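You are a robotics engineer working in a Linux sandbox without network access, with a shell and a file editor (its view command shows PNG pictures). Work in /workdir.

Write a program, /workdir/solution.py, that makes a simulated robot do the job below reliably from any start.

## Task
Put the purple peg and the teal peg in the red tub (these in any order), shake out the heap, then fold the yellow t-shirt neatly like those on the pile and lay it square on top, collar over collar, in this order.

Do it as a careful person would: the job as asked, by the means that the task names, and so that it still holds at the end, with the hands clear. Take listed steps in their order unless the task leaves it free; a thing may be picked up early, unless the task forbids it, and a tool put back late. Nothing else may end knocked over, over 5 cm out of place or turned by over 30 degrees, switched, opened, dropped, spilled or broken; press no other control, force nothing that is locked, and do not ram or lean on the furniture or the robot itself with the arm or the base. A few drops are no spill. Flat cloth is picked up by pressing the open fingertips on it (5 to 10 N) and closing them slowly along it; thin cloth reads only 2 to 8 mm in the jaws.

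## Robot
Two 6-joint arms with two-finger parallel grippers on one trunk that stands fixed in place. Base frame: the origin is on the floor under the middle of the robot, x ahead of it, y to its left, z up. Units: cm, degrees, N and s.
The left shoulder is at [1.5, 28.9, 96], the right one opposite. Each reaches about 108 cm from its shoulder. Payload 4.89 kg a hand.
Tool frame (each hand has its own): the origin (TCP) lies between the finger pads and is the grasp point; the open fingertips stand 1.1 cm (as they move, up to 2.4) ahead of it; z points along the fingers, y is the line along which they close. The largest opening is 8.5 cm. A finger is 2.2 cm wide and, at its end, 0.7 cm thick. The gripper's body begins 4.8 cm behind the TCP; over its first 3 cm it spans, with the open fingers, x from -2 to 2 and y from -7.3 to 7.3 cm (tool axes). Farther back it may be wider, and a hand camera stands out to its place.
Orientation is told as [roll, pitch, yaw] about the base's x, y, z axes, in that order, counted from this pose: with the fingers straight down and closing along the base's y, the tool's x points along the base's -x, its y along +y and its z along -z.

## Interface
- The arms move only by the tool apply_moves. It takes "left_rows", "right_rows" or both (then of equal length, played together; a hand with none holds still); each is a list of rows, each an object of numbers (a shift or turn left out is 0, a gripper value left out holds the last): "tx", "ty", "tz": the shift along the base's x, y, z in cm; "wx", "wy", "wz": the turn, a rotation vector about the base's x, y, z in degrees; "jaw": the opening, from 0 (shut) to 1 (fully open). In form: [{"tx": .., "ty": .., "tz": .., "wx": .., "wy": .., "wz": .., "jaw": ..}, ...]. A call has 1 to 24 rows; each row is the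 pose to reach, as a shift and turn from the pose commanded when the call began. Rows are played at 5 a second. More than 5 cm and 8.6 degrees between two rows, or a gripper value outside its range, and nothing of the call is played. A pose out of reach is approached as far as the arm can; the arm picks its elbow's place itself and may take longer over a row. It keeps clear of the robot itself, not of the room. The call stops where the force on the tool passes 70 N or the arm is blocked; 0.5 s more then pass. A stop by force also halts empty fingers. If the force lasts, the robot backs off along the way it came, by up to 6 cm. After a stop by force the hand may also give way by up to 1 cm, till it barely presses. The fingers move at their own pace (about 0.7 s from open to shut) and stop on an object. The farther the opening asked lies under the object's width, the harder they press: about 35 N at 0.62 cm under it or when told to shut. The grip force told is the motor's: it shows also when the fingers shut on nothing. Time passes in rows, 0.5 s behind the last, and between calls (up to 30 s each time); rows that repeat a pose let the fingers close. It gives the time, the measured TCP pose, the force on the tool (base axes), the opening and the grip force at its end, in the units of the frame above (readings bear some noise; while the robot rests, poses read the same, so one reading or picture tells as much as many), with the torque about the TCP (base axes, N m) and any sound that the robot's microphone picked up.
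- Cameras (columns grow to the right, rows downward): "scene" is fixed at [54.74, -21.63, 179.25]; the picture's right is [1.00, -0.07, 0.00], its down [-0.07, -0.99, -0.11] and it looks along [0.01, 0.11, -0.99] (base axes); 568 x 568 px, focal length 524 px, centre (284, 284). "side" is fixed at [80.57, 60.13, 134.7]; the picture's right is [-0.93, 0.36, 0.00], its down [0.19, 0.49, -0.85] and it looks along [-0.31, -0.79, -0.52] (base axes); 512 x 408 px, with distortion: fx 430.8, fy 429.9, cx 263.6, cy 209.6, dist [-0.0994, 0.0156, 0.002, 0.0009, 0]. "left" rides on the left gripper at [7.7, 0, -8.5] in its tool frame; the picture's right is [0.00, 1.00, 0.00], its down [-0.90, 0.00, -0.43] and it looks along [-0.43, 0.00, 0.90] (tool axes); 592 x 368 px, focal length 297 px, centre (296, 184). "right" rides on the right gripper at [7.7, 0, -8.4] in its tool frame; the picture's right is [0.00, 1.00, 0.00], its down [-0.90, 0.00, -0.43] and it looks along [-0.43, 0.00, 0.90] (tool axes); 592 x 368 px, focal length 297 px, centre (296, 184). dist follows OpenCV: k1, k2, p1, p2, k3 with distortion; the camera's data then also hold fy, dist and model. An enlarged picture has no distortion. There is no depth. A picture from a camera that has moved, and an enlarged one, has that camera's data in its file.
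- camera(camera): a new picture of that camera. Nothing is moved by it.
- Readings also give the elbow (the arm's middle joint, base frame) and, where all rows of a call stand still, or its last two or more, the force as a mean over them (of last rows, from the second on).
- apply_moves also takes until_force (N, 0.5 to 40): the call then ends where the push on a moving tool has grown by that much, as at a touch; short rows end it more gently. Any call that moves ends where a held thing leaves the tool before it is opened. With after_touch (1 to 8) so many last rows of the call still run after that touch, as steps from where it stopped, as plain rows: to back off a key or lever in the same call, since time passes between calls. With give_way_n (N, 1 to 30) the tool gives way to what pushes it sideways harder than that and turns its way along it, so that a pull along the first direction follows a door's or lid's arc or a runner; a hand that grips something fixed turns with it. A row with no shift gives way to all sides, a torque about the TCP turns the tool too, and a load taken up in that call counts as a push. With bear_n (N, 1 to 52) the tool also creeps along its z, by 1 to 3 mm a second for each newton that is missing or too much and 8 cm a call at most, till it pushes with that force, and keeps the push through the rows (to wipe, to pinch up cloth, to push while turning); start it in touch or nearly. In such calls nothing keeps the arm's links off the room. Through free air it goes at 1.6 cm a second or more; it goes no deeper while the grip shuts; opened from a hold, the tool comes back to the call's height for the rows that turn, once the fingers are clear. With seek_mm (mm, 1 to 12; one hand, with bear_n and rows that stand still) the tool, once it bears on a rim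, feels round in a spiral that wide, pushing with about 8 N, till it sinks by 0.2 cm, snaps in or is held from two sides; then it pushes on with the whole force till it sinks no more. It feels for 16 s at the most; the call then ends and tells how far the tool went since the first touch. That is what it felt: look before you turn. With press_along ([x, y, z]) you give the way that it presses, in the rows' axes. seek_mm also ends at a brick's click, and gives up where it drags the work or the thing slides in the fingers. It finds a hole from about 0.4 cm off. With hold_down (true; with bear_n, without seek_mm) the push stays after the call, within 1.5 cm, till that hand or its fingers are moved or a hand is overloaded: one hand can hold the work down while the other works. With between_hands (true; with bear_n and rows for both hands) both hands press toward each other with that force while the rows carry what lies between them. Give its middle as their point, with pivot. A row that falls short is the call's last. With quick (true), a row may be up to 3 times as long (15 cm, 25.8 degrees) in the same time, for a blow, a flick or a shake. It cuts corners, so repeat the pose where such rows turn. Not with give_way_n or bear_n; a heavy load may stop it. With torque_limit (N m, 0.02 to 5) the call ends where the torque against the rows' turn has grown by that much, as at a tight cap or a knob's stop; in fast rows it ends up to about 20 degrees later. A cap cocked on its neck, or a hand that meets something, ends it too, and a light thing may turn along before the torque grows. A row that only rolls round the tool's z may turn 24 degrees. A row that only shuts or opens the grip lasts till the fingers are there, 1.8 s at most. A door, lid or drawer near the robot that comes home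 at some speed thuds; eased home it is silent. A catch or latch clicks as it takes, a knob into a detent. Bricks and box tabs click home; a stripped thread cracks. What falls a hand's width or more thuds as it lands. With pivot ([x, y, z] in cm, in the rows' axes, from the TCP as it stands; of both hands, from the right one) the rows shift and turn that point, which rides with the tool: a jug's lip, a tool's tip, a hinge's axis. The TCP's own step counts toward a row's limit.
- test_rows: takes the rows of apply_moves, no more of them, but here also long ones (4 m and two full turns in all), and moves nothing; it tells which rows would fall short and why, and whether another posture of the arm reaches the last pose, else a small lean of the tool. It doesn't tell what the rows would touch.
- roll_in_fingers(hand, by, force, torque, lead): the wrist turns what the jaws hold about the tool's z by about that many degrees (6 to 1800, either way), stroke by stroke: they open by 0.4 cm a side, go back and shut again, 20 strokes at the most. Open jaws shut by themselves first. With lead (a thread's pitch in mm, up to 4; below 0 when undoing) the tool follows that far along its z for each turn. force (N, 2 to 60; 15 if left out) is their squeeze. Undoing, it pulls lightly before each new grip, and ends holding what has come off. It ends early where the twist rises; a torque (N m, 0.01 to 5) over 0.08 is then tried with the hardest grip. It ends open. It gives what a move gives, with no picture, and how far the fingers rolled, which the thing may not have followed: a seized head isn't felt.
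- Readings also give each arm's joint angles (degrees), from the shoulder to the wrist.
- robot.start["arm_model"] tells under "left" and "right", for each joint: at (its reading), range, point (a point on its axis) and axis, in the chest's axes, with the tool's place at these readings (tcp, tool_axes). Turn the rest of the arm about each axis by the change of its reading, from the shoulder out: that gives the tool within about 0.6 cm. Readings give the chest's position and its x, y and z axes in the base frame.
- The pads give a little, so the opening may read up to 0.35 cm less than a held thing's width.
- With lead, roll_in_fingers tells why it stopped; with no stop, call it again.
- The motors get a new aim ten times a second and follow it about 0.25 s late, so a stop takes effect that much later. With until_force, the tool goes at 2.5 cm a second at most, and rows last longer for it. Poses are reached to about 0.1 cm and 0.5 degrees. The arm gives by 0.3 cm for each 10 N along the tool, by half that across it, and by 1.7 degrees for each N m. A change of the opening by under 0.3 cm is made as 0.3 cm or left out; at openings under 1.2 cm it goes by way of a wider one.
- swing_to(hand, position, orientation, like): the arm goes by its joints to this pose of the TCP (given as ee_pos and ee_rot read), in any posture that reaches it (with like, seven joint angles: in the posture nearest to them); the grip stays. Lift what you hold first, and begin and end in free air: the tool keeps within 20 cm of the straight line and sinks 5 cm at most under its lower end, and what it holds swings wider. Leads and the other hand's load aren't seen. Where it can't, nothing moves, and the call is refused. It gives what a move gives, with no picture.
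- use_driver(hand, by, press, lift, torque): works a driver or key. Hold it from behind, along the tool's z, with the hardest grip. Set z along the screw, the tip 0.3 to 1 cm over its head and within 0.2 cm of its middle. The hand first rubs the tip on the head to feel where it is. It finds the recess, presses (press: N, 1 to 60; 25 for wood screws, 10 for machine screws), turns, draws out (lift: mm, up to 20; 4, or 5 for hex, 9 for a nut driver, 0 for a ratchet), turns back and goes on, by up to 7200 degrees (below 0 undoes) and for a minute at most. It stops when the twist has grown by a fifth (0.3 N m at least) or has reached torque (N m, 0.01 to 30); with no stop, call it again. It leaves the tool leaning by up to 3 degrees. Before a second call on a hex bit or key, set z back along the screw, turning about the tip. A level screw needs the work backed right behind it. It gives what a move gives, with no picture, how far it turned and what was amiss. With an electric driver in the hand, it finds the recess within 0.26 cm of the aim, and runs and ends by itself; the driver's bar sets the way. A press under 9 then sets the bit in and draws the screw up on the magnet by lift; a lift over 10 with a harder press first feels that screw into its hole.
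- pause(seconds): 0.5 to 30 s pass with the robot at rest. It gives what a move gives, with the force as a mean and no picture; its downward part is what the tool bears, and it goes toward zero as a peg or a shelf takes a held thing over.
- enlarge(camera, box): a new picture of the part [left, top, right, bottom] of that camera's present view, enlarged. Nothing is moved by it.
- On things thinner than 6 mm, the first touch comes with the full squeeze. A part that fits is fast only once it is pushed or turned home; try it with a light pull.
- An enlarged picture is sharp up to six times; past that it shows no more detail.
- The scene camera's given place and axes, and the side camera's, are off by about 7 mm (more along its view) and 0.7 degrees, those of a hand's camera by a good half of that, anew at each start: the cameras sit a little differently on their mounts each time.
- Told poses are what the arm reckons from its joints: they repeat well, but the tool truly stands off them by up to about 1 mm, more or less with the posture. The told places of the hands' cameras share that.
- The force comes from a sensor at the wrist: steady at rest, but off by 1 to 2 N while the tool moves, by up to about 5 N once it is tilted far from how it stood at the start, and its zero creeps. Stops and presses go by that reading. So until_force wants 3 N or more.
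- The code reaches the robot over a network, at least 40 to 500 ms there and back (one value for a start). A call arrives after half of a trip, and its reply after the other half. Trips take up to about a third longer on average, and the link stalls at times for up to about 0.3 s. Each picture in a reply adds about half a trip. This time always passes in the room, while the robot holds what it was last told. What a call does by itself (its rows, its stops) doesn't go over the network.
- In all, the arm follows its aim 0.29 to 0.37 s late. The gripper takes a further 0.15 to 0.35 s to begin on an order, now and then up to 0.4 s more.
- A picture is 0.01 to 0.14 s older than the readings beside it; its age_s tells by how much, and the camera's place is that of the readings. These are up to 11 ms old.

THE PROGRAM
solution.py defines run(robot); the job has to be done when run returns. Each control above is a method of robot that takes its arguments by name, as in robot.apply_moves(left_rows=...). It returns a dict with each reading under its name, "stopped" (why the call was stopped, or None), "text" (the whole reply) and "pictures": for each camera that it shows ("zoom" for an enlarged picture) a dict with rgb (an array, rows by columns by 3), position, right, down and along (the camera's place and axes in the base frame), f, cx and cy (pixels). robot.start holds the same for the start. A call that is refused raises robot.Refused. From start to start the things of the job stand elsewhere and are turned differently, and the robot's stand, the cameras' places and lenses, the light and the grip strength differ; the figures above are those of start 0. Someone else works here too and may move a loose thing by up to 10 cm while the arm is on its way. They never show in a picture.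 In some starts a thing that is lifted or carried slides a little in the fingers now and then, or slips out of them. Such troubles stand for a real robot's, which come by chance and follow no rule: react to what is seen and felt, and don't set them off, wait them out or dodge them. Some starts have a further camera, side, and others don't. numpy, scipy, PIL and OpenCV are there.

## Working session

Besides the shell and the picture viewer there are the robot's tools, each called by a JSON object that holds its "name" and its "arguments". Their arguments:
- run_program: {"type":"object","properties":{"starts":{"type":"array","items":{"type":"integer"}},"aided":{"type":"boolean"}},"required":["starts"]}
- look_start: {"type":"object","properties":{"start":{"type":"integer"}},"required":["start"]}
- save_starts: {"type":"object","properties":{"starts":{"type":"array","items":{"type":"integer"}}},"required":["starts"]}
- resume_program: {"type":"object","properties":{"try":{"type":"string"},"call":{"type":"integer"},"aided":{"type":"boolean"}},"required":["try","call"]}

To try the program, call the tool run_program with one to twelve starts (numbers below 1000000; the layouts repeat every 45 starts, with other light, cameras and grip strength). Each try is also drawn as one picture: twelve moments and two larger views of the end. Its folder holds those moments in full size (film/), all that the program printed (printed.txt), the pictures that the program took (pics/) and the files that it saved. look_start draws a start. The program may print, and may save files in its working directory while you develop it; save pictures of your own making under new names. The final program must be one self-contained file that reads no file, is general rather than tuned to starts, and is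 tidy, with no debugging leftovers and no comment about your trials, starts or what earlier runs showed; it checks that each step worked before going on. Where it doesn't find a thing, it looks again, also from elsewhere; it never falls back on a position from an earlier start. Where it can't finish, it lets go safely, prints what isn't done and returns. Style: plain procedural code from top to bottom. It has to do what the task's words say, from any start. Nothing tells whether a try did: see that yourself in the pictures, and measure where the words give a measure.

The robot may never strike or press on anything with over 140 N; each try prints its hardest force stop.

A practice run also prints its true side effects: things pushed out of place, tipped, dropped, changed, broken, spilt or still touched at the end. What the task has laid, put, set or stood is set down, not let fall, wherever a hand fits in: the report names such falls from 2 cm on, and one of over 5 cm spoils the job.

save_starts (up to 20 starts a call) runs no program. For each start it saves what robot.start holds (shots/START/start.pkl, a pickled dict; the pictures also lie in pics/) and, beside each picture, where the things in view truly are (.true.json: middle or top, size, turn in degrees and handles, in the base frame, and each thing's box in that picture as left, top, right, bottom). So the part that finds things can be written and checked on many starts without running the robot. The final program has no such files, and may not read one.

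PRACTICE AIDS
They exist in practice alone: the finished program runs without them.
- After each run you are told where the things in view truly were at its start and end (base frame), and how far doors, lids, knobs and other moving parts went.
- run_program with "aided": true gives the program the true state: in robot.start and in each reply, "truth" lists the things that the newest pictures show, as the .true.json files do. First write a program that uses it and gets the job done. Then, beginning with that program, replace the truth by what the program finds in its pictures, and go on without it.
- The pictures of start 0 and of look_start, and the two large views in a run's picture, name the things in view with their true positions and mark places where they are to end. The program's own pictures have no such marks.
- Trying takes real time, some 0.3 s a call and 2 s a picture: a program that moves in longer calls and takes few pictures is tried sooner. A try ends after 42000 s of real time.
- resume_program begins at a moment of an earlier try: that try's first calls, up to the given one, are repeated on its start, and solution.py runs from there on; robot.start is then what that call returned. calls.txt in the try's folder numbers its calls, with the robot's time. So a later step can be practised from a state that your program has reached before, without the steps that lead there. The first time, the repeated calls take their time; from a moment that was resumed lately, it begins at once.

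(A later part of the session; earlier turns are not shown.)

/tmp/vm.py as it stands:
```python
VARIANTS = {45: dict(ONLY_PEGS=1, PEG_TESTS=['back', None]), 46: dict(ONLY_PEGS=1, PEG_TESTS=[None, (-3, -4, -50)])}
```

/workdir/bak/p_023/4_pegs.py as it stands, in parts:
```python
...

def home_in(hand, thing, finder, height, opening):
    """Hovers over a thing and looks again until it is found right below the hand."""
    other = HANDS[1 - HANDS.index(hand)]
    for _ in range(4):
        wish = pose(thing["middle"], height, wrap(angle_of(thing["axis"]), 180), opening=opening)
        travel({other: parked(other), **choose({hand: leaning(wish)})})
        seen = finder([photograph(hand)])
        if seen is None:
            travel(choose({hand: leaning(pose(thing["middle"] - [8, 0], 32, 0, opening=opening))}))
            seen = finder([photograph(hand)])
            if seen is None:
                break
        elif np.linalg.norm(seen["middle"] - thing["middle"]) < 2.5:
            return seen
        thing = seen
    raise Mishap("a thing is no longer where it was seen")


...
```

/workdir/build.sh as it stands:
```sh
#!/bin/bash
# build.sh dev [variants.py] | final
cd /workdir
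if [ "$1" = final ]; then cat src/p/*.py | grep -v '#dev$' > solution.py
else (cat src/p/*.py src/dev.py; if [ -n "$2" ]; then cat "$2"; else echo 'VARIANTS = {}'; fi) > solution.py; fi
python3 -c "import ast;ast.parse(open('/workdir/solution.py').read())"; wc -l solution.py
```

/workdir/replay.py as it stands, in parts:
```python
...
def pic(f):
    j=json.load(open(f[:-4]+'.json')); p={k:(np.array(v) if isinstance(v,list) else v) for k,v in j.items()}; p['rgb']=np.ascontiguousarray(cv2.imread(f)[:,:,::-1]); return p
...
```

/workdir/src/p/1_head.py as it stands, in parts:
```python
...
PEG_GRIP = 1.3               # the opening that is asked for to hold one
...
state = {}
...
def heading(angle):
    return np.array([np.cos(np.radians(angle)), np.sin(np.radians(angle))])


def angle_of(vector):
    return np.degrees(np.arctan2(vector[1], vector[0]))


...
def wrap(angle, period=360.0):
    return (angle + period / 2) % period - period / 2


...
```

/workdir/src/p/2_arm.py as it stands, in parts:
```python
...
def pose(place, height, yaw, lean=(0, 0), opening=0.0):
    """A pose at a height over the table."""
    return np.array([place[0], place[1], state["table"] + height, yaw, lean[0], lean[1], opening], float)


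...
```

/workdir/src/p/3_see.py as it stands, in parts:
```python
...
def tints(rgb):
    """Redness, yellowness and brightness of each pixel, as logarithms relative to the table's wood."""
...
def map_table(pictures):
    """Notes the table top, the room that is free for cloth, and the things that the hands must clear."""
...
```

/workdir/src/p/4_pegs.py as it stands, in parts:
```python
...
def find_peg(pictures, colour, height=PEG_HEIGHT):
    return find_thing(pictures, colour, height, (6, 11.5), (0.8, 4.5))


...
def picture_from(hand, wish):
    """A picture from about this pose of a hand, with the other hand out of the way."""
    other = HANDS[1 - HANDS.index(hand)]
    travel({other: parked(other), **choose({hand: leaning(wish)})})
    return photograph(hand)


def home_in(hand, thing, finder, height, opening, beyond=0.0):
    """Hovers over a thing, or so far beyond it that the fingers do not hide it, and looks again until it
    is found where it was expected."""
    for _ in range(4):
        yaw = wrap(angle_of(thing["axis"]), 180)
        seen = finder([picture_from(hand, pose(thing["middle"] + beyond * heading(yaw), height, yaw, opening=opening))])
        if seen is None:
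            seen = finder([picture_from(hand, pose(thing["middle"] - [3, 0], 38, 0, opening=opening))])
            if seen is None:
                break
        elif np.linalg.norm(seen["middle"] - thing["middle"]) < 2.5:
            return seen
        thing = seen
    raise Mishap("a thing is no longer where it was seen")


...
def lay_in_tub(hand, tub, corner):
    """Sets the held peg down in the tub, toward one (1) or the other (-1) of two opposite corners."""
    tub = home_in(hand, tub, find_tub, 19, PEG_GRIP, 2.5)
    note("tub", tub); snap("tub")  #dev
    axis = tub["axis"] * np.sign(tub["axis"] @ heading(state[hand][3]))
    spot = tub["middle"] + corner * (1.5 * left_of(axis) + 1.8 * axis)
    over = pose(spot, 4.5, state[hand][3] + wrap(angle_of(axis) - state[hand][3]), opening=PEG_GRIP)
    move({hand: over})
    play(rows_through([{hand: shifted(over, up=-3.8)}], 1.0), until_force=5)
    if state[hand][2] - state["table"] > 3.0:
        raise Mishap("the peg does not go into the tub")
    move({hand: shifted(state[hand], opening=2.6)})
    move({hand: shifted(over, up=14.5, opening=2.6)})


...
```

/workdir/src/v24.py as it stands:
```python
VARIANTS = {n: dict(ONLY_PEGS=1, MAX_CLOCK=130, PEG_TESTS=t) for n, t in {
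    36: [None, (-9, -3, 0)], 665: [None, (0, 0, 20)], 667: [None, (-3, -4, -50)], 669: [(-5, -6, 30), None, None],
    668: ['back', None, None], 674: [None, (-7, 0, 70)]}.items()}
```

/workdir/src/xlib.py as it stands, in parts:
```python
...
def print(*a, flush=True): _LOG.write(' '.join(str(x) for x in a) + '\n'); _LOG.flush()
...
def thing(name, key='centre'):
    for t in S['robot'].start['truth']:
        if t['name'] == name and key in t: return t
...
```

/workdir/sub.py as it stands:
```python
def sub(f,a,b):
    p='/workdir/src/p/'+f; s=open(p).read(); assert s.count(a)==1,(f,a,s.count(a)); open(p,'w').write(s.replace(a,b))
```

```bash
cd /workdir && PYTHONPATH=/workdir python3 - <<'EOF'
from sub import sub
sub('4_pegs.py','''def home_in(hand, thing, finder, height, opening, beyond=0.0):
    """Hovers over a thing, or so far beyond it that the fingers do not hide it, and looks again until it
    is found where it was expected."""
    for _ in range(4):
        yaw = wrap(angle_of(thing["axis"]), 180)
        seen = finder([picture_from(hand, pose(thing["middle"] + beyond * heading(yaw), height, yaw, opening=opening))])
''','''def home_in(hand, thing, finder, height, opening):
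    """Hovers over a thing and looks again until it is found right below the hand."""
    for _ in range(4):
        yaw = wrap(angle_of(thing["axis"]), 180)
        seen = finder([picture_from(hand, pose(thing["middle"], height, yaw, opening=opening))])
''')
sub('4_pegs.py','find_tub, 19, PEG_GRIP, 2.5)','find_tub, 23, PEG_GRIP)')
sub('4_pegs.py','''pose(thing["middle"] - [3, 0], 38, 0''','''pose(thing["middle"] - [1.5, 0], 38, 0''')
EOF
./build.sh dev /tmp/vm.py; python3 mock.py 45 2 | cut -c1-200; grep "finger nearer\|collar shift\|^site" /tmp/mk/x_start2/log.txt | tr '\n' ';'
cat > /tmp/t36.py <<'EOF'
exec(open('/workdir/lib.py').read())
from replay import pic
def ld(f,w=8.5):
    p=pic(f); p['tint']=tints(p['rgb']); rows,columns=np.indices(p['rgb'].shape[:2]); p['tint'][((rows-p['cy'])/p['f']>0.13)&(abs(columns-p['cx'])/p['f']>(w/2-1)/10.8)]=np.nan; return p
fs=[f for f in sorted(glob.glob('/workdir/runs/023_start36/pics/*.png')) if '000_' not in f]
state['table']=74; map_table([ld(f) for f in fs[:2]])
for f in fs[10:30]:
    t=find_peg([ld(f)],'teal'); print(f[-13:],t and (t['middle'].round(1),round(t['length'],1),round(t['width'],1),t['on shirt']))
EOF
python3 /tmp/t36.py; ./build.sh dev src/v24.py
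```

```text
1669 solution.py
start 45 sim 64 cpu 3.6 stage 0 {('lay_in_tub', 0): [0.0, 0.0, 1.6]}
start 2 sim 254 cpu 13.9 stage 9 {('lay_in_tub', 0): [0.0, 0.0, 1.6]}
site 0.5647 [ 73. -23.] 90;site 0.4613 [63. -3.] 0;finger nearer 0;collar shift 1.102;finger nearer 0;finger nearer 0;finger nearer 0;finger nearer 0;site 0.475 [ 81. -12.] 125;finger nearer 0;finger nearer 0;finger nearer 0;/053_left.png (array([68.6, -4.2]), 8.3, 1.5, np.True_)
054_right.png (array([70.2, -4.4]), 9.0, 1.8, np.True_)
/056_left.png (array([68.3, -4.5]), 8.2, 1.7, np.True_)
057_right.png (array([69.6, -4.9]), 8.3, 1.6, np.True_)
/060_left.png (array([68.6, -4.4]), 8.6, 1.6, np.True_)
061_right.png (array([70.2, -4.9]), 9.1, 1.5, np.True_)
/063_left.png (array([68.3, -4.3]), 7.9, 1.4, np.True_)
064_right.png (array([69.5, -4.2]), 8.5, 2.0, np.True_)
/067_left.png (array([68.3, -4.7]), 8.5, 2.0, np.True_)
068_right.png None
070_right.png (array([69.9, -5.9]), 10.3, 1.8, np.True_)
073_right.png (array([69.7, -5.4]), 8.6, 1.6, np.True_)
/076_left.png (array([68.6, -4.3]), 9.0, 1.5, np.True_)
077_right.png (array([70.7, -4.8]), 9.5, 1.7, np.True_)
/080_left.png (array([68.2, -4.5]), 8.3, 1.6, np.True_)
081_right.png (array([69.5, -4.9]), 8.5, 1.6, np.True_)
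/083_left.png (array([68.7, -4.4]), 8.8, 1.6, np.True_)
084_right.png (array([70.4, -4.9]), 8.7, 1.6, np.True_)
/087_left.png (array([68.3, -4.3]), 7.9, 1.4, np.True_)
088_right.png (array([69.5, -4.2]), 8.5, 2.0, np.True_)
1671 solution.py
```

{"name": "run_program", "arguments": {"starts": [36,665,667,669,668,674], "aided": true}}

```text
start 36: the program ran to its end; ended at 81 s after 52 calls; force stops 0; side effects: none; picture: runs/024_start36/film.png
truly, at the start (base frame, cm): purple peg middle [69.0, -26.1, 74.8], turned -28.0 degrees; red tub top [45.9, -0.7, 74.4], turned 146.0 degrees; teal peg middle [81.3, -34.5, 74.8], turned -108.0 degrees; yellow t-shirt middle [78.2, -2.3, 77.2], its own corners (two of the hem, then the upper outer ends) [[83.5, 3.6, 74.1], [79.0, -2.1, 74.1], [67.8, 1.2, 74.1], [87.5, -3.8, 74.1]], the middle of its top edge [70.7, -6.6, 74.5], 21% lying open; red tub middle [45.9, -0.7, 75.5], turned -34.0 degrees; small washing basket middle [71.5, 29.9, 78.2], turned -149.0 degrees
truly, at the end (base frame, cm): purple peg middle [47.7, -0.7, 75.2], turned -34.0 degrees; red tub top [45.7, -0.9, 74.4], turned 147.0 degrees; teal peg middle [43.4, -1.2, 75.2], turned 147.0 degrees; yellow t-shirt middle [78.2, -2.4, 77.0], its own corners (two of the hem, then the upper outer ends) [[83.5, 3.6, 74.1], [79.0, -2.1, 74.1], [67.8, 1.2, 74.1], [87.5, -3.8, 74.1]], the middle of its top edge [70.4, -6.7, 74.4], 20% lying open

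start 665: the program ran to its end; ended at 132 s after 80 calls; force stops 0; side effects: none; picture: runs/024_start665/film.png
truly, at the start (base frame, cm): purple peg middle [70.5, -21.7, 74.8], turned 79.0 degrees; red tub top [45.6, 7.3, 74.4], turned 122.0 degrees; teal peg middle [85.3, -29.3, 74.8], turned -41.0 degrees; yellow t-shirt middle [80.9, 3.0, 77.2], its own corners (two of the hem, then the upper outer ends) [[75.6, -2.9, 74.1], [80.1, 2.8, 74.1], [91.3, -0.5, 74.1], [71.6, 4.5, 74.1]], the middle of its top edge [88.4, 7.3, 74.5], 20% lying open; red tub middle [45.6, 7.3, 75.5], turned -58.0 degrees; small washing basket middle [72.8, 33.5, 78.2], turned -148.0 degrees
truly, at the end (base frame, cm): purple peg middle [80.3, 2.4, 80.8], turned 18.0 degrees; red tub top [45.6, 7.3, 74.4], turned 122.0 degrees; teal peg middle [85.3, -29.3, 74.8], turned -41.0 degrees; yellow t-shirt middle [80.7, 3.0, 76.8], its own corners (two of the hem, then the upper outer ends) [[75.6, -2.9, 74.1], [80.1, 2.8, 74.1], [91.3, -0.5, 74.1], [71.6, 4.5, 74.1]], the middle of its top edge [88.4, 7.3, 74.5], 21% lying open; small washing basket middle [72.8, 33.5, 78.2], turned -148.0 degrees
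truly, parts that move: teal gift box right side turns from 90 (shut) to 0 (open) degrees: 0 at the start, 0 to 0 on the way, 0 at the end
Not done: put the pegs in the tub, shake out the heap, fold the t-shirt, lay it square on the pile (dev clock).

start 667: the program ran to its end; ended at 74 s after 46 calls; force stops 0; side effects: none; picture: runs/024_start667/film.png
truly, at the start (base frame, cm): purple peg middle [68.8, -26.5, 74.8], turned -61.0 degrees; red tub top [50.1, 3.3, 74.4], turned 156.0 degrees; teal peg middle [85.9, -34.6, 74.8], turned -144.0 degrees; yellow t-shirt middle [80.9, -4.1, 77.2], its own corners (two of the hem, then the upper outer ends) [[75.6, -10.0, 74.1], [80.1, -4.3, 74.1], [91.3, -7.5, 74.1], [71.6, -2.5, 74.1]], the middle of its top edge [88.4, 0.3, 74.5], 20% lying open; red tub middle [50.1, 3.3, 75.5], turned -24.0 degrees; small washing basket middle [73.2, 28.9, 78.2], turned -143.0 degrees
truly, at the end (base frame, cm): purple peg middle [52.3, 4.1, 75.2], turned -28.0 degrees; red tub top [50.0, 3.1, 74.4], turned 157.0 degrees; teal peg middle [47.9, 2.3, 75.2], turned 157.0 degrees; yellow t-shirt middle [80.7, -4.1, 77.0], its own corners (two of the hem, then the upper outer ends) [[75.6, -10.0, 74.1], [80.1, -4.3, 74.1], [91.3, -7.5, 74.1], [71.6, -2.5, 74.1]], the middle of its top edge [88.4, 0.3, 74.5], 20% lying open; red tub middle [50.0, 3.1, 75.5], turned -23.0 degrees

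start 669: the program ran to its end; ended at 88 s after 46 calls; force stops 0; side effects: none; picture: runs/024_start669/film.png
truly, at the start (base frame, cm): purple peg middle [67.9, -23.0, 74.8], turned 123.0 degrees; red tub top [43.1, 5.4, 74.4], turned 123.0 degrees; teal peg middle [81.4, -25.7, 74.8], turned -164.0 degrees; yellow t-shirt middle [78.2, -2.3, 77.2], its own corners (two of the hem, then the upper outer ends) [[83.5, 3.6, 74.1], [79.0, -2.1, 74.1], [67.8, 1.2, 74.1], [87.5, -3.8, 74.1]], the middle of its top edge [70.7, -6.6, 74.5], 21% lying open; red tub middle [43.1, 5.4, 75.5], turned -57.0 degrees; small washing basket middle [69.8, 33.1, 78.2], turned -140.0 degrees
truly, at the end (base frame, cm): purple peg middle [45.3, 4.4, 75.2], turned 117.0 degrees; red tub top [42.8, 5.2, 74.4], turned 124.0 degrees; teal peg middle [40.3, 5.7, 75.2], turned 124.0 degrees; yellow t-shirt middle [78.3, -2.4, 77.0], its own corners (two of the hem, then the upper outer ends) [[83.5, 3.6, 74.1], [79.0, -2.1, 74.1], [67.8, 1.2, 74.1], [87.5, -3.8, 74.1]], the middle of its top edge [70.6, -6.6, 74.5], 21% lying open; red tub middle [42.8, 5.2, 75.5], turned -56.0 degrees

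start 668: the program ran to its end; ended at 97 s after 57 calls; force stops 0; side effects: none; picture: runs/024_start668/film.png
truly, at the start (base frame, cm): purple peg middle [67.5, -21.9, 74.8], turned -22.0 degrees; red tub top [45.3, 0.3, 74.4], turned 152.0 degrees; teal peg middle [82.1, -31.5, 74.8], turned -166.0 degrees; yellow t-shirt middle [78.2, -2.3, 77.2], its own corners (two of the hem, then the upper outer ends) [[83.5, 3.6, 74.1], [79.0, -2.1, 74.1], [67.8, 1.2, 74.1], [87.5, -3.8, 74.1]], the middle of its top edge [70.7, -6.6, 74.5], 21% lying open; red tub middle [45.3, 0.3, 75.5], turned -28.0 degrees; small washing basket middle [70.8, 31.9, 78.2], turned -145.0 degrees
truly, at the end (base frame, cm): purple peg middle [47.7, 1.3, 75.2], turned -30.0 degrees; red tub top [45.3, 0.3, 74.4], turned 152.0 degrees; teal peg middle [43.0, 0.0, 75.2], turned 153.0 degrees; yellow t-shirt middle [78.2, -2.3, 77.2], its own corners (two of the hem, then the upper outer ends) [[83.5, 3.6, 74.1], [79.0, -2.1, 74.1], [67.8, 1.2, 74.1], [87.5, -3.8, 74.1]], the middle of its top edge [70.7, -6.6, 74.5], 21% lying open; red tub middle [45.3, 0.3, 75.5], turned -28.0 degrees

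start 674: the program ran to its end; ended at 132 s after 80 calls; force stops 0; side effects: none; picture: runs/024_start674/film.png
truly, at the start (base frame, cm): purple peg middle [68.9, -33.4, 74.8], turned 74.0 degrees; red tub top [49.0, -4.7, 74.4], turned 167.0 degrees; teal peg middle [84.1, -41.8, 74.8], turned 12.0 degrees; yellow t-shirt middle [80.9, -11.1, 77.2], its own corners (two of the hem, then the upper outer ends) [[75.6, -17.1, 74.1], [80.1, -11.3, 74.1], [91.3, -14.6, 74.1], [71.6, -9.6, 74.1]], the middle of its top edge [88.4, -6.8, 74.5], 20% lying open; small washing basket middle [68.0, 19.3, 78.2], turned -135.0 degrees; red tub middle [49.0, -4.7, 75.5], turned -13.0 degrees
truly, at the end (base frame, cm): purple peg middle [51.3, -3.5, 75.2], turned -13.0 degrees; red tub top [49.0, -4.6, 74.4], turned 167.0 degrees; teal peg middle [72.0, -13.1, 79.3], turned 64.0 degrees; yellow t-shirt middle [71.4, -11.0, 76.3], its own corners (two of the hem, then the upper outer ends) [[60.9, -11.3, 75.4], [60.2, -13.8, 74.2], [65.1, -7.3, 74.1], [70.1, -10.4, 77.1]], the middle of its top edge [68.0, -5.6, 77.1], 18% lying open; red tub middle [49.0, -4.6, 75.5], turned -13.0 degrees; small washing basket middle [68.0, 19.3, 78.2], turned -135.0 degrees
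Not done: put the pegs in the tub, shake out the heap, fold the t-shirt, lay it square on the pile (dev clock).
```

```bash
cd /workdir; for s in 665 674; do echo == $s; sed 's/| \[ 5[12].* 112.*w8.5[0-9] |/|/' runs/024_start$s/log.txt | cut -c1-330 | sed -n '/forced peg/,$p' | head -60; done; for s in 36 667 669; do echo == $s; grep "on shirt \[\|MISHAP\|shirt:True" runs/024_start$s/log.txt | cut -c1-330; done
```

```text
== 665
MISHAP forced peg on heap
  . brief<let_go n1  clk 64.5 real 258 | [ 52.   36.  111.9   0.   -0.1  -0.1] F[ 0.3  0.  -0.5] w8.51 | [80.4  2.1 89.  19.8  0.2  0.1] F[-0.1 -0.2 -0.9] w4.00  
  . brief<travel n11  clk 67.5 real 267 | [ 46.1   3.4 116.3 -33.    7.6  -4.8] F[ 0.5 -0.3 -1. ] w8.51 | [ 46.1 -12.9 116.4  32.8   7.7   4.8] F[ 0.3 -0.1 -0.8] w8.51  
pegs [False False] {purple:{middle:[85.4  4.6] axis:<21.0> length:11.42 width:2.064 height:1 on shirt:True} teal:{middle:[ 83.4 -28.4] axis:<140.2> length:6.146 width:1.216 height:1 on shirt:False}}
  . brief<travel n10  clk 72.1 real 282 | [ 85.4  -2.4 100.   -0.1  10.   -4.9] F[ 0.5  0.2 -1.1] w8.51 | [ 52.  -36.1 112.    0.1   0.   -0.2] F[-0.1  0.1  0. ] w8.51  
  . brief<travel n4  clk 74 real 288 | [ 85.3  11.6 100.2  -0.2   0.2  -0.2] F[ 0.1  0.1 -0.2] w8.51 | [ 52.  -36.1 112.    0.1   0.   -0.2] F[-0.3  0.1  0.3] w8.51  
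on shirt []
TRUTH onshirt {centre:[80.7 3 76.8] top_z:83 own_corners:[[75.6 -2.9 74.1] [80.1 2.8 74.1] [91.3 -0.5 74.1] [71.6 4.5 74.1]] lies_open:0.21 neck:[88.4 7.3 74.5]}
MISHAP the peg is not on the shirt
  . brief<let_go n1  clk 78.2 real 300 | [ 85.4  11.5 100.   -0.2   0.1  -0.1] F[ 0.2  0.2 -0.5] w8.51 | [ 52.  -36.  112.    0.1   0.   -0.2] F[ 0.1  0.2 -0.2] w8.51  
  . brief<travel n9  clk 80.8 real 308 | [ 52.4   5.6 116.3 -33.2   7.6  -5. ] F[ 0.5 -0.1 -0.8] w8.51 | [ 52.5 -10.7 116.4  33.    7.5   4.8] F[ 0.6 -0.6  0. ] w8.51  
pegs [False False] {purple:{middle:[84.1  1.4] axis:<12.5> length:10.79 width:2.332 height:1 on shirt:True} teal:{middle:[ 83.7 -28.6] axis:<139.4> length:6.427 width:1.247 height:1 on shirt:False}}
  . brief<travel n9  clk 85.1 real 320 | [ 84.1  -5.6 100.1   0.   10.  -10.2] F[ 0.9  0.1 -1.1] w8.51 | [ 51.9 -35.9 112.    0.1  -0.1  -0.3] F[-0.2 -0.4 -0.3] w8.51  
  . brief<travel n4  clk 87.8 real 327 | [ 84.1   8.3 100.   -0.1  -0.   -0.1] F[ 0.1  0.  -0.7] w8.51 | [ 52.  -36.  112.    0.1  -0.1  -0.2] F[-0.5 -0.1 -0.3] w8.51  
on shirt []
TRUTH onshirt {centre:[80.7 3 76.8] top_z:83 own_corners:[[75.6 -2.9 74.1] [80.1 2.8 74.1] [91.3 -0.5 74.1] [71.6 4.5 74.1]] lies_open:0.21 neck:[88.4 7.3 74.5]}
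MISHAP the peg is not on the shirt
  . brief<let_go n1  clk 92.6 real 341 | [ 84.1   8.3 100.   -0.1  -0.   -0.1] F[ 0.1  0.4 -0.2] w8.51 | [ 51.9 -36.  112.    0.1  -0.1  -0.2] F[0.1 0.2 0.1] w8.51  
  . brief<travel n9  clk 95.2 real 348 | [ 52.1   4.8 116.4 -33.    7.9  -4.9] F[ 0.5  0.  -1.1] w8.51 | [ 52.2 -11.5 116.3  32.8   7.6   4.8] F[ 0.3 -0.7 -0.2] w8.51  
pegs [False False] {purple:{middle:[84.1  1.4] axis:<12.8> length:10.74 width:2.338 height:1 on shirt:True} teal:{middle:[ 83.7 -28.6] axis:<139.4> length:6.047 width:1.22 height:1 on shirt:False}}
  . brief<travel n9  clk 99.5 real 361 | [ 84.1  -5.5 100.   -0.1   9.8 -10.1] F[ 0.5  0.1 -1.2] w8.51 | [ 51.9 -36.1 112.    0.1   0.   -0.2] F[-0.5 -0.1  0.2] w8.51  
  . brief<travel n4  clk 101.6 real 368 | [ 84.    8.4 100.1  -0.2  -0.1   0. ] F[-0.2 -0.1 -0.5] w8.51 | [ 52.  -36.  112.    0.2   0.1  -0.2] F[-0.2  0.   0.1] w8.51  
on shirt []
TRUTH onshirt {centre:[80.7 3 76.8] top_z:83 own_corners:[[75.6 -2.9 74.1] [80.1 2.8 74.1] [91.3 -0.5 74.1] [71.6 4.5 74.1]] lies_open:0.21 neck:[88.4 7.3 74.5]}
MISHAP the peg is not on the shirt
  . brief<let_go n1  clk 105.8 real 382 | [ 84.1   8.4 100.   -0.2  -0.1   0.1] F[ 0.1  0.3 -0.5] w8.51 | [ 51.9 -36.1 112.    0.1   0.1  -0.2] F[-0.4  0.2  0. ] w8.51  
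  . brief<travel n9  clk 108.4 real 390 | [ 52.2   4.7 116.4 -33.    7.9  -5. ] F[ 0.4 -0.1 -0.8] w8.51 | [ 52.2 -11.5 116.3  32.9   7.7   4.5] F[ 0.7 -0.7 -0.1] w8.51  
pegs [False False] {purple:{middle:[84.1  1.5] axis:<11.8> length:10.74 width:2.386 height:1 on shirt:True} teal:{middle:[ 84.4 -29. ] axis:<139.4> length:7.24 width:1.546 height:1 on shirt:False}}
  . brief<travel n9  clk 112.7 real 401 | [ 84.   -5.5 100.1  -0.1   9.9 -10.2] F[ 0.2  0.4 -1. ] w8.51 | [ 52.  -36.  112.    0.1   0.2  -0.2] F[-0.5 -0.2 -0.1] w8.51  
  . brief<travel n4  clk 115.4 real 409 | [ 84.    8.5 100.1  -0.2  -0.1  -0.1] F[ 0.  -0.1 -0.3] w8.51 | [ 52.  -36.1 112.    0.1   0.2  -0.2] F[-0.2 -0.2 -0.2] w8.51  
on shirt []
TRUTH onshirt {centre:[80.7 3 76.8] top_z:83 own_corners:[[75.6 -2.9 74.1] [80.1 2.8 74.1] [91.3 -0.5 74.1] [71.6 4.5 74.1]] lies_open:0.21 neck:[88.4 7.3 74.5]}
MISHAP the peg is not on the shirt
  . brief<let_go n1  clk 120.5 real 432 | [ 84.    8.5 100.   -0.1  -0.1  -0.1] F[-0.5  0.1 -0.2] w8.51 | [ 52.  -36.1 112.    0.1   0.2  -0.2] F[-0.1  0.1 -0.3] w8.51  
  . brief<travel n9  clk 123.1 real 440 | [ 52.4   4.7 116.4 -33.2   7.8  -5. ] F[ 0.6  0.1 -1.2] w8.51 | [ 52.4 -11.6 116.4  33.    7.5   4.8] F[ 0.1 -0.7 -0.3] w8.51  
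pegs [False False] {purple:{middle:[84.1  1.5] axis:<12.8> length:10.74 width:2.349 height:1 on shirt:True} teal:{middle:[ 84.4 -29. ] axis:<139.4> length:7.403 width:1.519 height:1 on shirt:False}}
  . brief<travel n9  clk 127.4 real 451 | [ 84.1  -5.4 100.   -0.2  10.1  -9.9] F[ 0.7  0.3 -0.9] w8.51 | [ 52.  -36.  111.9   0.3  -0.1  -0.2] F[ 0.1 -0.2 -0.2] w8.51  
  . brief<travel n4  clk 130.1 real 459 | [ 84.    8.6 100.1  -0.2  -0.1   0.1] F[ 0.1 -0.1 -0.7] w8.51 | [ 52.  -36.1 112.    0.3  -0.1  -0.2] F[-0.5  0.2 -0.3] w8.51  
TROUBLE dev clock Traceback (most recent call last):
  File "solution.py", line 1561, in run
    put_pegs_in_tub(pictures)
    ~~~~~~~~~~~~~~~^^^^^^^^^^
  File "solution.py", line 1668, in put_pegs_in_tub
    return _pp(pictures)
  File "solution.py", line 874, in put_pegs_in_tub
    put_peg_in_tub(colour, pegs[colour], tub, 1 if colour == "purple" else -1)
    ~~~~~~~~~~~~~~^^^^^^^^^^^^^^^^^^^^^^^^^^^^^^^^^^^^^^^^^^^^^^^^^^^^^^^^^^^^
  File "solution.py", line 855, in put_peg_in_tub
    grasp = pick_up_peg(hand, colour, peg)
  File "solution.py", line 820, in pick_up_peg
    peg, opening = peg_on_shirt(hand, colour, peg["middle"]), 4.0
                   ~~~~~~~~~~~~^^^^^^^^^^^^^^^^^^^^^^^^^^^^^
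  File "solution.py", line 804, in peg_on_shirt
    pictures = [picture_from(hand, pose(place + [0, aside], 26, 0, opening=FULL_OPENING)) for aside in (-7, 7)]
                ~~~~~~~~~~~~^^^^^^^^^^^^^^^^^^^^^^^^^^^^^^^^^^^^^^^^^^^^^^^^^^^^^^^^^^^^^
  File "solution.py", line 783, in picture_from
    travel({other: parked(other), **choose({hand: leaning(wish)})})
    ~~~~~~^^^^^^^^^^^^^^^^^^^^^^^^^^^^^^^^^^^^^^^^^^^^^^^^^^^^^^^^^
  File "solution.py", line 422, in travel
    move(*min(ways, key=lambda way: round(tightness(rows_through(way)), 1) + 0.01 * len(way)))
== 674
MISHAP forced peg on heap
  . brief<let_go n1  clk 66.6 real 242 | [ 73.4 -11.6  89.   70.1  -0.1   0. ] F[-0.5 -0.2 -0.3] w4.04  
  . brief<travel n12  clk 70 real 255 | [ 51.1 -14.5 116.5 -32.8   7.6  -4.8] F[ 0.6 -0.2  0.3] w8.52 | [ 51.2 -30.9 116.5  32.9   7.4   5. ] F[-0.1  0.7 -0.3] w8.52  
pegs [True False] {purple:{middle:[51.5 -3.1] axis:<169.4> length:8.431 width:2.795 height:1 on shirt:False} teal:{middle:[ 72.8 -12.3] axis:<64.7> length:7.943 width:1.712 height:1 on shirt:True}}
  . brief<travel n12  clk 73.9 real 268 | [ 72.8 -19.3 100.    0.3  -0.1   0.4] F[-0.6  0.3 -0.5] w8.52  
  . brief<travel n4  clk 75.8 real 276 | [ 72.8  -5.4 100.    0.3  -0.1   0.1] F[-0.6 -0.3  0.1] w8.52  
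on shirt [[0.3405 1] [0.1615 1.4] [0.05833 1.8] [0.1268 2.2] [0.2651 2.6] [0.4514 3] [0.6362 3.4] [0.7801 3.8] [0.9015 4.2] [1.141 4.6] [1.12 5] [1.408 5.4] [1.56 5.8] [1.667 6.2] [1.865 6.6] [2.087 7] [2.157 7.4] [2.398 7.8] [2.505 8.2] [2.691 8.6] [2.865 9] [3.034 9.4] [3.136 9.8]]
TRUTH onshirt {centre:[80.8 -11.1 77.1] top_z:85 own_corners:[[75.6 -17.1 74.1] [80.1 -11.3 74.1] [91.3 -14.6 74.1] [71.6 -9.6 74.1]] lies_open:0.2 neck:[88.4 -6.8 74.5]}
  . brief<travel n11  clk 81.3 real 293 | [ 73.3 -12.2  83.8  69.7  -0.3  -0.3] F[-0.5  0.6 -0.7] w5.52  
teal {middle:[ 73.  -11.9] axis:<69.4> length:8.749 width:1.726 height:1.8 on shirt:True}
  . brief<pick_up_peg n2  clk 83.4 real 321 | [ 73.  -11.9  77.6  69.6  -0.3   0. ] F[-0.2 -0.2  0.4] w4.04  
  . brief<pick_up_peg n3 {until_force:8} clk 85.2 real 360 | [ 73.  -11.9  75.2  69.6  -0.2  -0. ] F[0.  0.6 3.8] w4.04  
  . brief<pick_up_peg n1  clk 86.9 real 414 | [ 73.2 -11.9  75.8  69.6   0.4   0.1] F[ 0.5 -0.4  3.5] w1.48 stopped in row 1 (right hand): the held thing left the tool; the commanded pose is now the measured one [stopped in row 1 (right hand): the held thing left the tool; the commanded pose is now the measured one]
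MISHAP stopped in row 1 (right hand): the held thing left the tool; the commanded pose is now the measured one
  . brief<let_go n1  clk 88.3 real 448 | [ 73.2 -12.   75.6  69.6   0.4   0.1] F[-0.5  0.6 -0.8] w3.96  
  . brief<let_go n3  clk 89.7 real 478 | [ 73.1 -12.   88.9  69.6   0.4   0.1] F[-0.1  0.1 -1.2] w3.96  
  . brief<travel n10  clk 93.4 real 486 | [ 43.1   1.9 116.4 -32.6   7.7  -4.9] F[ 0.3 -0.4  0.4] w8.52 | [ 43.1 -14.4 116.3  32.8   7.6   5. ] F[-0.5  0.5 -0.3] w8.52  
pegs [True False] {purple:{middle:[50.7 -3.6] axis:<166.0> length:8.671 width:2.183 height:1 on shirt:False} teal:{middle:[ 73.1 -12. ] axis:<62.1> length:8.513 width:1.586 height:1 on shirt:False}}
  . brief<travel n12  clk 98.3 real 502 | [ 73.1 -12.1  82.8  62.3  -0.2   0. ] F[ 0.   0.3 -0.2] w5.52  
teal {middle:[ 72.6 -11.9] axis:<64.4> length:9.178 width:2.04 height:1 on shirt:True}
  . brief<pick_up_peg n2  clk 99.7 real 527 | [ 72.6 -12.   76.6  64.4  -0.3   0. ] F[-0.3  0.7  0.3] w5.52  
  . brief<pick_up_peg n3 {until_force:8} clk 101.5 real 603 | [ 72.7 -12.   74.5  64.4   0.3  -0.1] F[ 0.5 -0.7  7.6] w5.68  
  . brief<pick_up_peg n1  clk 103.8 real 696 | [ 72.9 -12.   74.9  64.3   0.7   0.1] F[ 2.8 -0.6 13. ] w2.04  
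  . brief<pick_up_peg n2  clk 104.9 real 742 | [ 72.6 -12.   82.1  64.3  -0.2   0.2] F[-0.4  0.2 -1. ] w2.00  
  . brief<travel n12  clk 108.2 real 851 | [ 48.1  -4.5  96.8 -12.8   0.    0.1] F[ 0.1 -0.1 -1.1] w2.00  
  . brief<travel n4  clk 110.1 real 913 | [ 46.5  -4.5 111.9  -0.2   0.    0.3] F[ 0.1  0.2 -2. ] w2.00  
  . brief<travel n12  clk 113.6 real 1074 | [ 72.7 -11.9  75.9  64.7   0.2   0.2] F[-5.2 -1.4 27.8] w2.00  
MISHAP a thing is no longer where it was seen
  . brief<let_go n1  clk 116.4 real 1240 | [ 72.8 -11.9  76.4  64.7   0.4   0.3] F[-0.2 -0.3  1.5] w3.96  
  . brief<let_go n3  clk 117.8 real 1291 | [ 72.6 -11.9  87.2  64.7  -0.1   0. ] F[-0.5 -0.1 -0.8] w4.00  
  . brief<travel n11  clk 120.8 real 1303 | [ 42.5   2.1 116.5 -33.3   7.8  -4.7] F[-0.1  0.  -0.4] w8.52 | [ 42.5 -14.2 116.4  32.9   7.5   5.1] F[-0.2 -0.7 -0.9] w8.52  
pegs [True False] {purple:{middle:[50.7 -3.6] axis:<166.0> length:8.731 width:2.122 height:1 on shirt:False} teal:{middle:[ 74.6 -15.1] axis:<45.0> length:8.485 width:1.768 height:1 on shirt:True}}
  . brief<travel n9  clk 124.1 real 1317 | [ 74.6 -22.1 100.   -0.4  -0.4   0.1] F[ 0.1  0.1 -0.8] w8.52  
  . brief<travel n4  clk 126.1 real 1327 | [ 74.6  -8.  100.   -0.4  -0.2   0. ] F[ 0.3 -0.4 -0.7] w8.52  
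on shirt [[1.885 1] [1.737 1.4] [1.541 1.8] [1.352 2.2] [1.194 2.6] [0.9505 3] [0.8644 3.4] [0.6606 3.8] [0.4504 4.2] [0.2648 4.6] [0.1286 5] [0.02724 5.4] [0.2487 5.8] [0.4035 6.2] [0.6254 6.6] [0.824 7] [0.9539 7.4] [1.152 7.8] [1.353 8.2] [1.49 8.6] [1.657 9] [1.89 9.4] [2.004 9.8]]
TRUTH onshirt {centre:[71.4 -11 76.3] top_z:80.7 own_corners:[[60.9 -11.3 75.4] [60.2 -13.8 74.2] [65.1 -7.3 74.1] [70.1 -10.4 77.1]] lies_open:0.18 neck:[68 -5.6 77.1]}
  . brief<travel n9  clk 130.7 real 1343 | [ 72.2 -12.8  87.4  62.1  -0.4   0.1] F[-0.3  0.  -0.4] w5.52  
TROUBLE dev clock Traceback (most recent call last):
  File "solution.py", line 1561, in run
    put_pegs_in_tub(pictures)
    ~~~~~~~~~~~~~~~^^^^^^^^^^
  File "solution.py", line 1668, in put_pegs_in_tub
    return _pp(pictures)
  File "solution.py", line 874, in put_pegs_in_tub
    put_peg_in_tub(colour, pegs[colour], tub, 1 if colour == "purple" else -1)
    ~~~~~~~~~~~~~~^^^^^^^^^^^^^^^^^^^^^^^^^^^^^^^^^^^^^^^^^^^^^^^^^^^^^^^^^^^^
  File "solution.py", line 855, in put_peg_in_tub
    grasp = pick_up_peg(hand, colour, peg)
  File "solution.py", line 822, in pick_up_peg
    peg = home_in(hand, peg, lambda pictures: find_peg(pictures, colour, height), height + 8, 5.5)
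  File "solution.py", line 791, in home_in
    seen = finder([picture_from(hand, pose(thing["middle"], height, yaw, opening=opening))])
                   ~~~~~~~~~~~~^^^^^^^^^^^^^^^^^^^^^^^^^^^^^^^^^^^^^^^^^^^^^^^^^^^^^^^^^^^
  File "solution.py", line 783, in picture_from
    travel({other: parked(other), **choose({hand: leaning(wish)})})
    ~~~~~~^^^^^^^^^^^^^^^^^^^^^^^^^^^^^^^^^^^^^^^^^^^^^^^^^^^^^^^^^
  File "solution.py", line 422, in travel
    move(*min(ways, key=lambda way: round(tightness(rows_through(way)), 1) + 0.01 * len(way)))
    ~~~~^^^^^^^^^^^^^^^^^^^^^^^^^^^^^^^^^^^^^^^^^^^^^^^^^^^^^^^^^^^^^^^^^^^^^^^^^^^^^^^^^^^^^^
  File "solution.py", line 392, in move
== 36
MISHAP forced peg on heap
pegs [True False] {purple:{middle:[48.8 -0.3] axis:<146.3> length:8.737 width:2.496 height:1 on shirt:False} teal:{middle:[68.  -4.2] axis:<170.0> length:7.241 width:1.361 height:1 on shirt:True}}
on shirt [[0.6809 1] [0.5203 1.4] [0.3679 1.8] [0.2092 2.2] [0.1268 2.6] [0.1507 3] [0.3672 3.4] [0.6151 3.8] [0.6591 4.2] [0.8969 4.6] [1.096 5] [1.165 5.4] [1.3 5.8] [1.485 6.2] [1.589 6.6] [1.849 7] [1.956 7.4] [2.154 7.8] [2.414 8.2] [2.432 8.6] [2.715 9] [2.772 9.4] [2.994 9.8]]
teal {middle:[68.1 -5.4] axis:<168.7> length:8.58 width:1.569 height:2.6 on shirt:True}
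== 667
MISHAP forced peg on heap
== 669
MISHAP forced peg on heap
```

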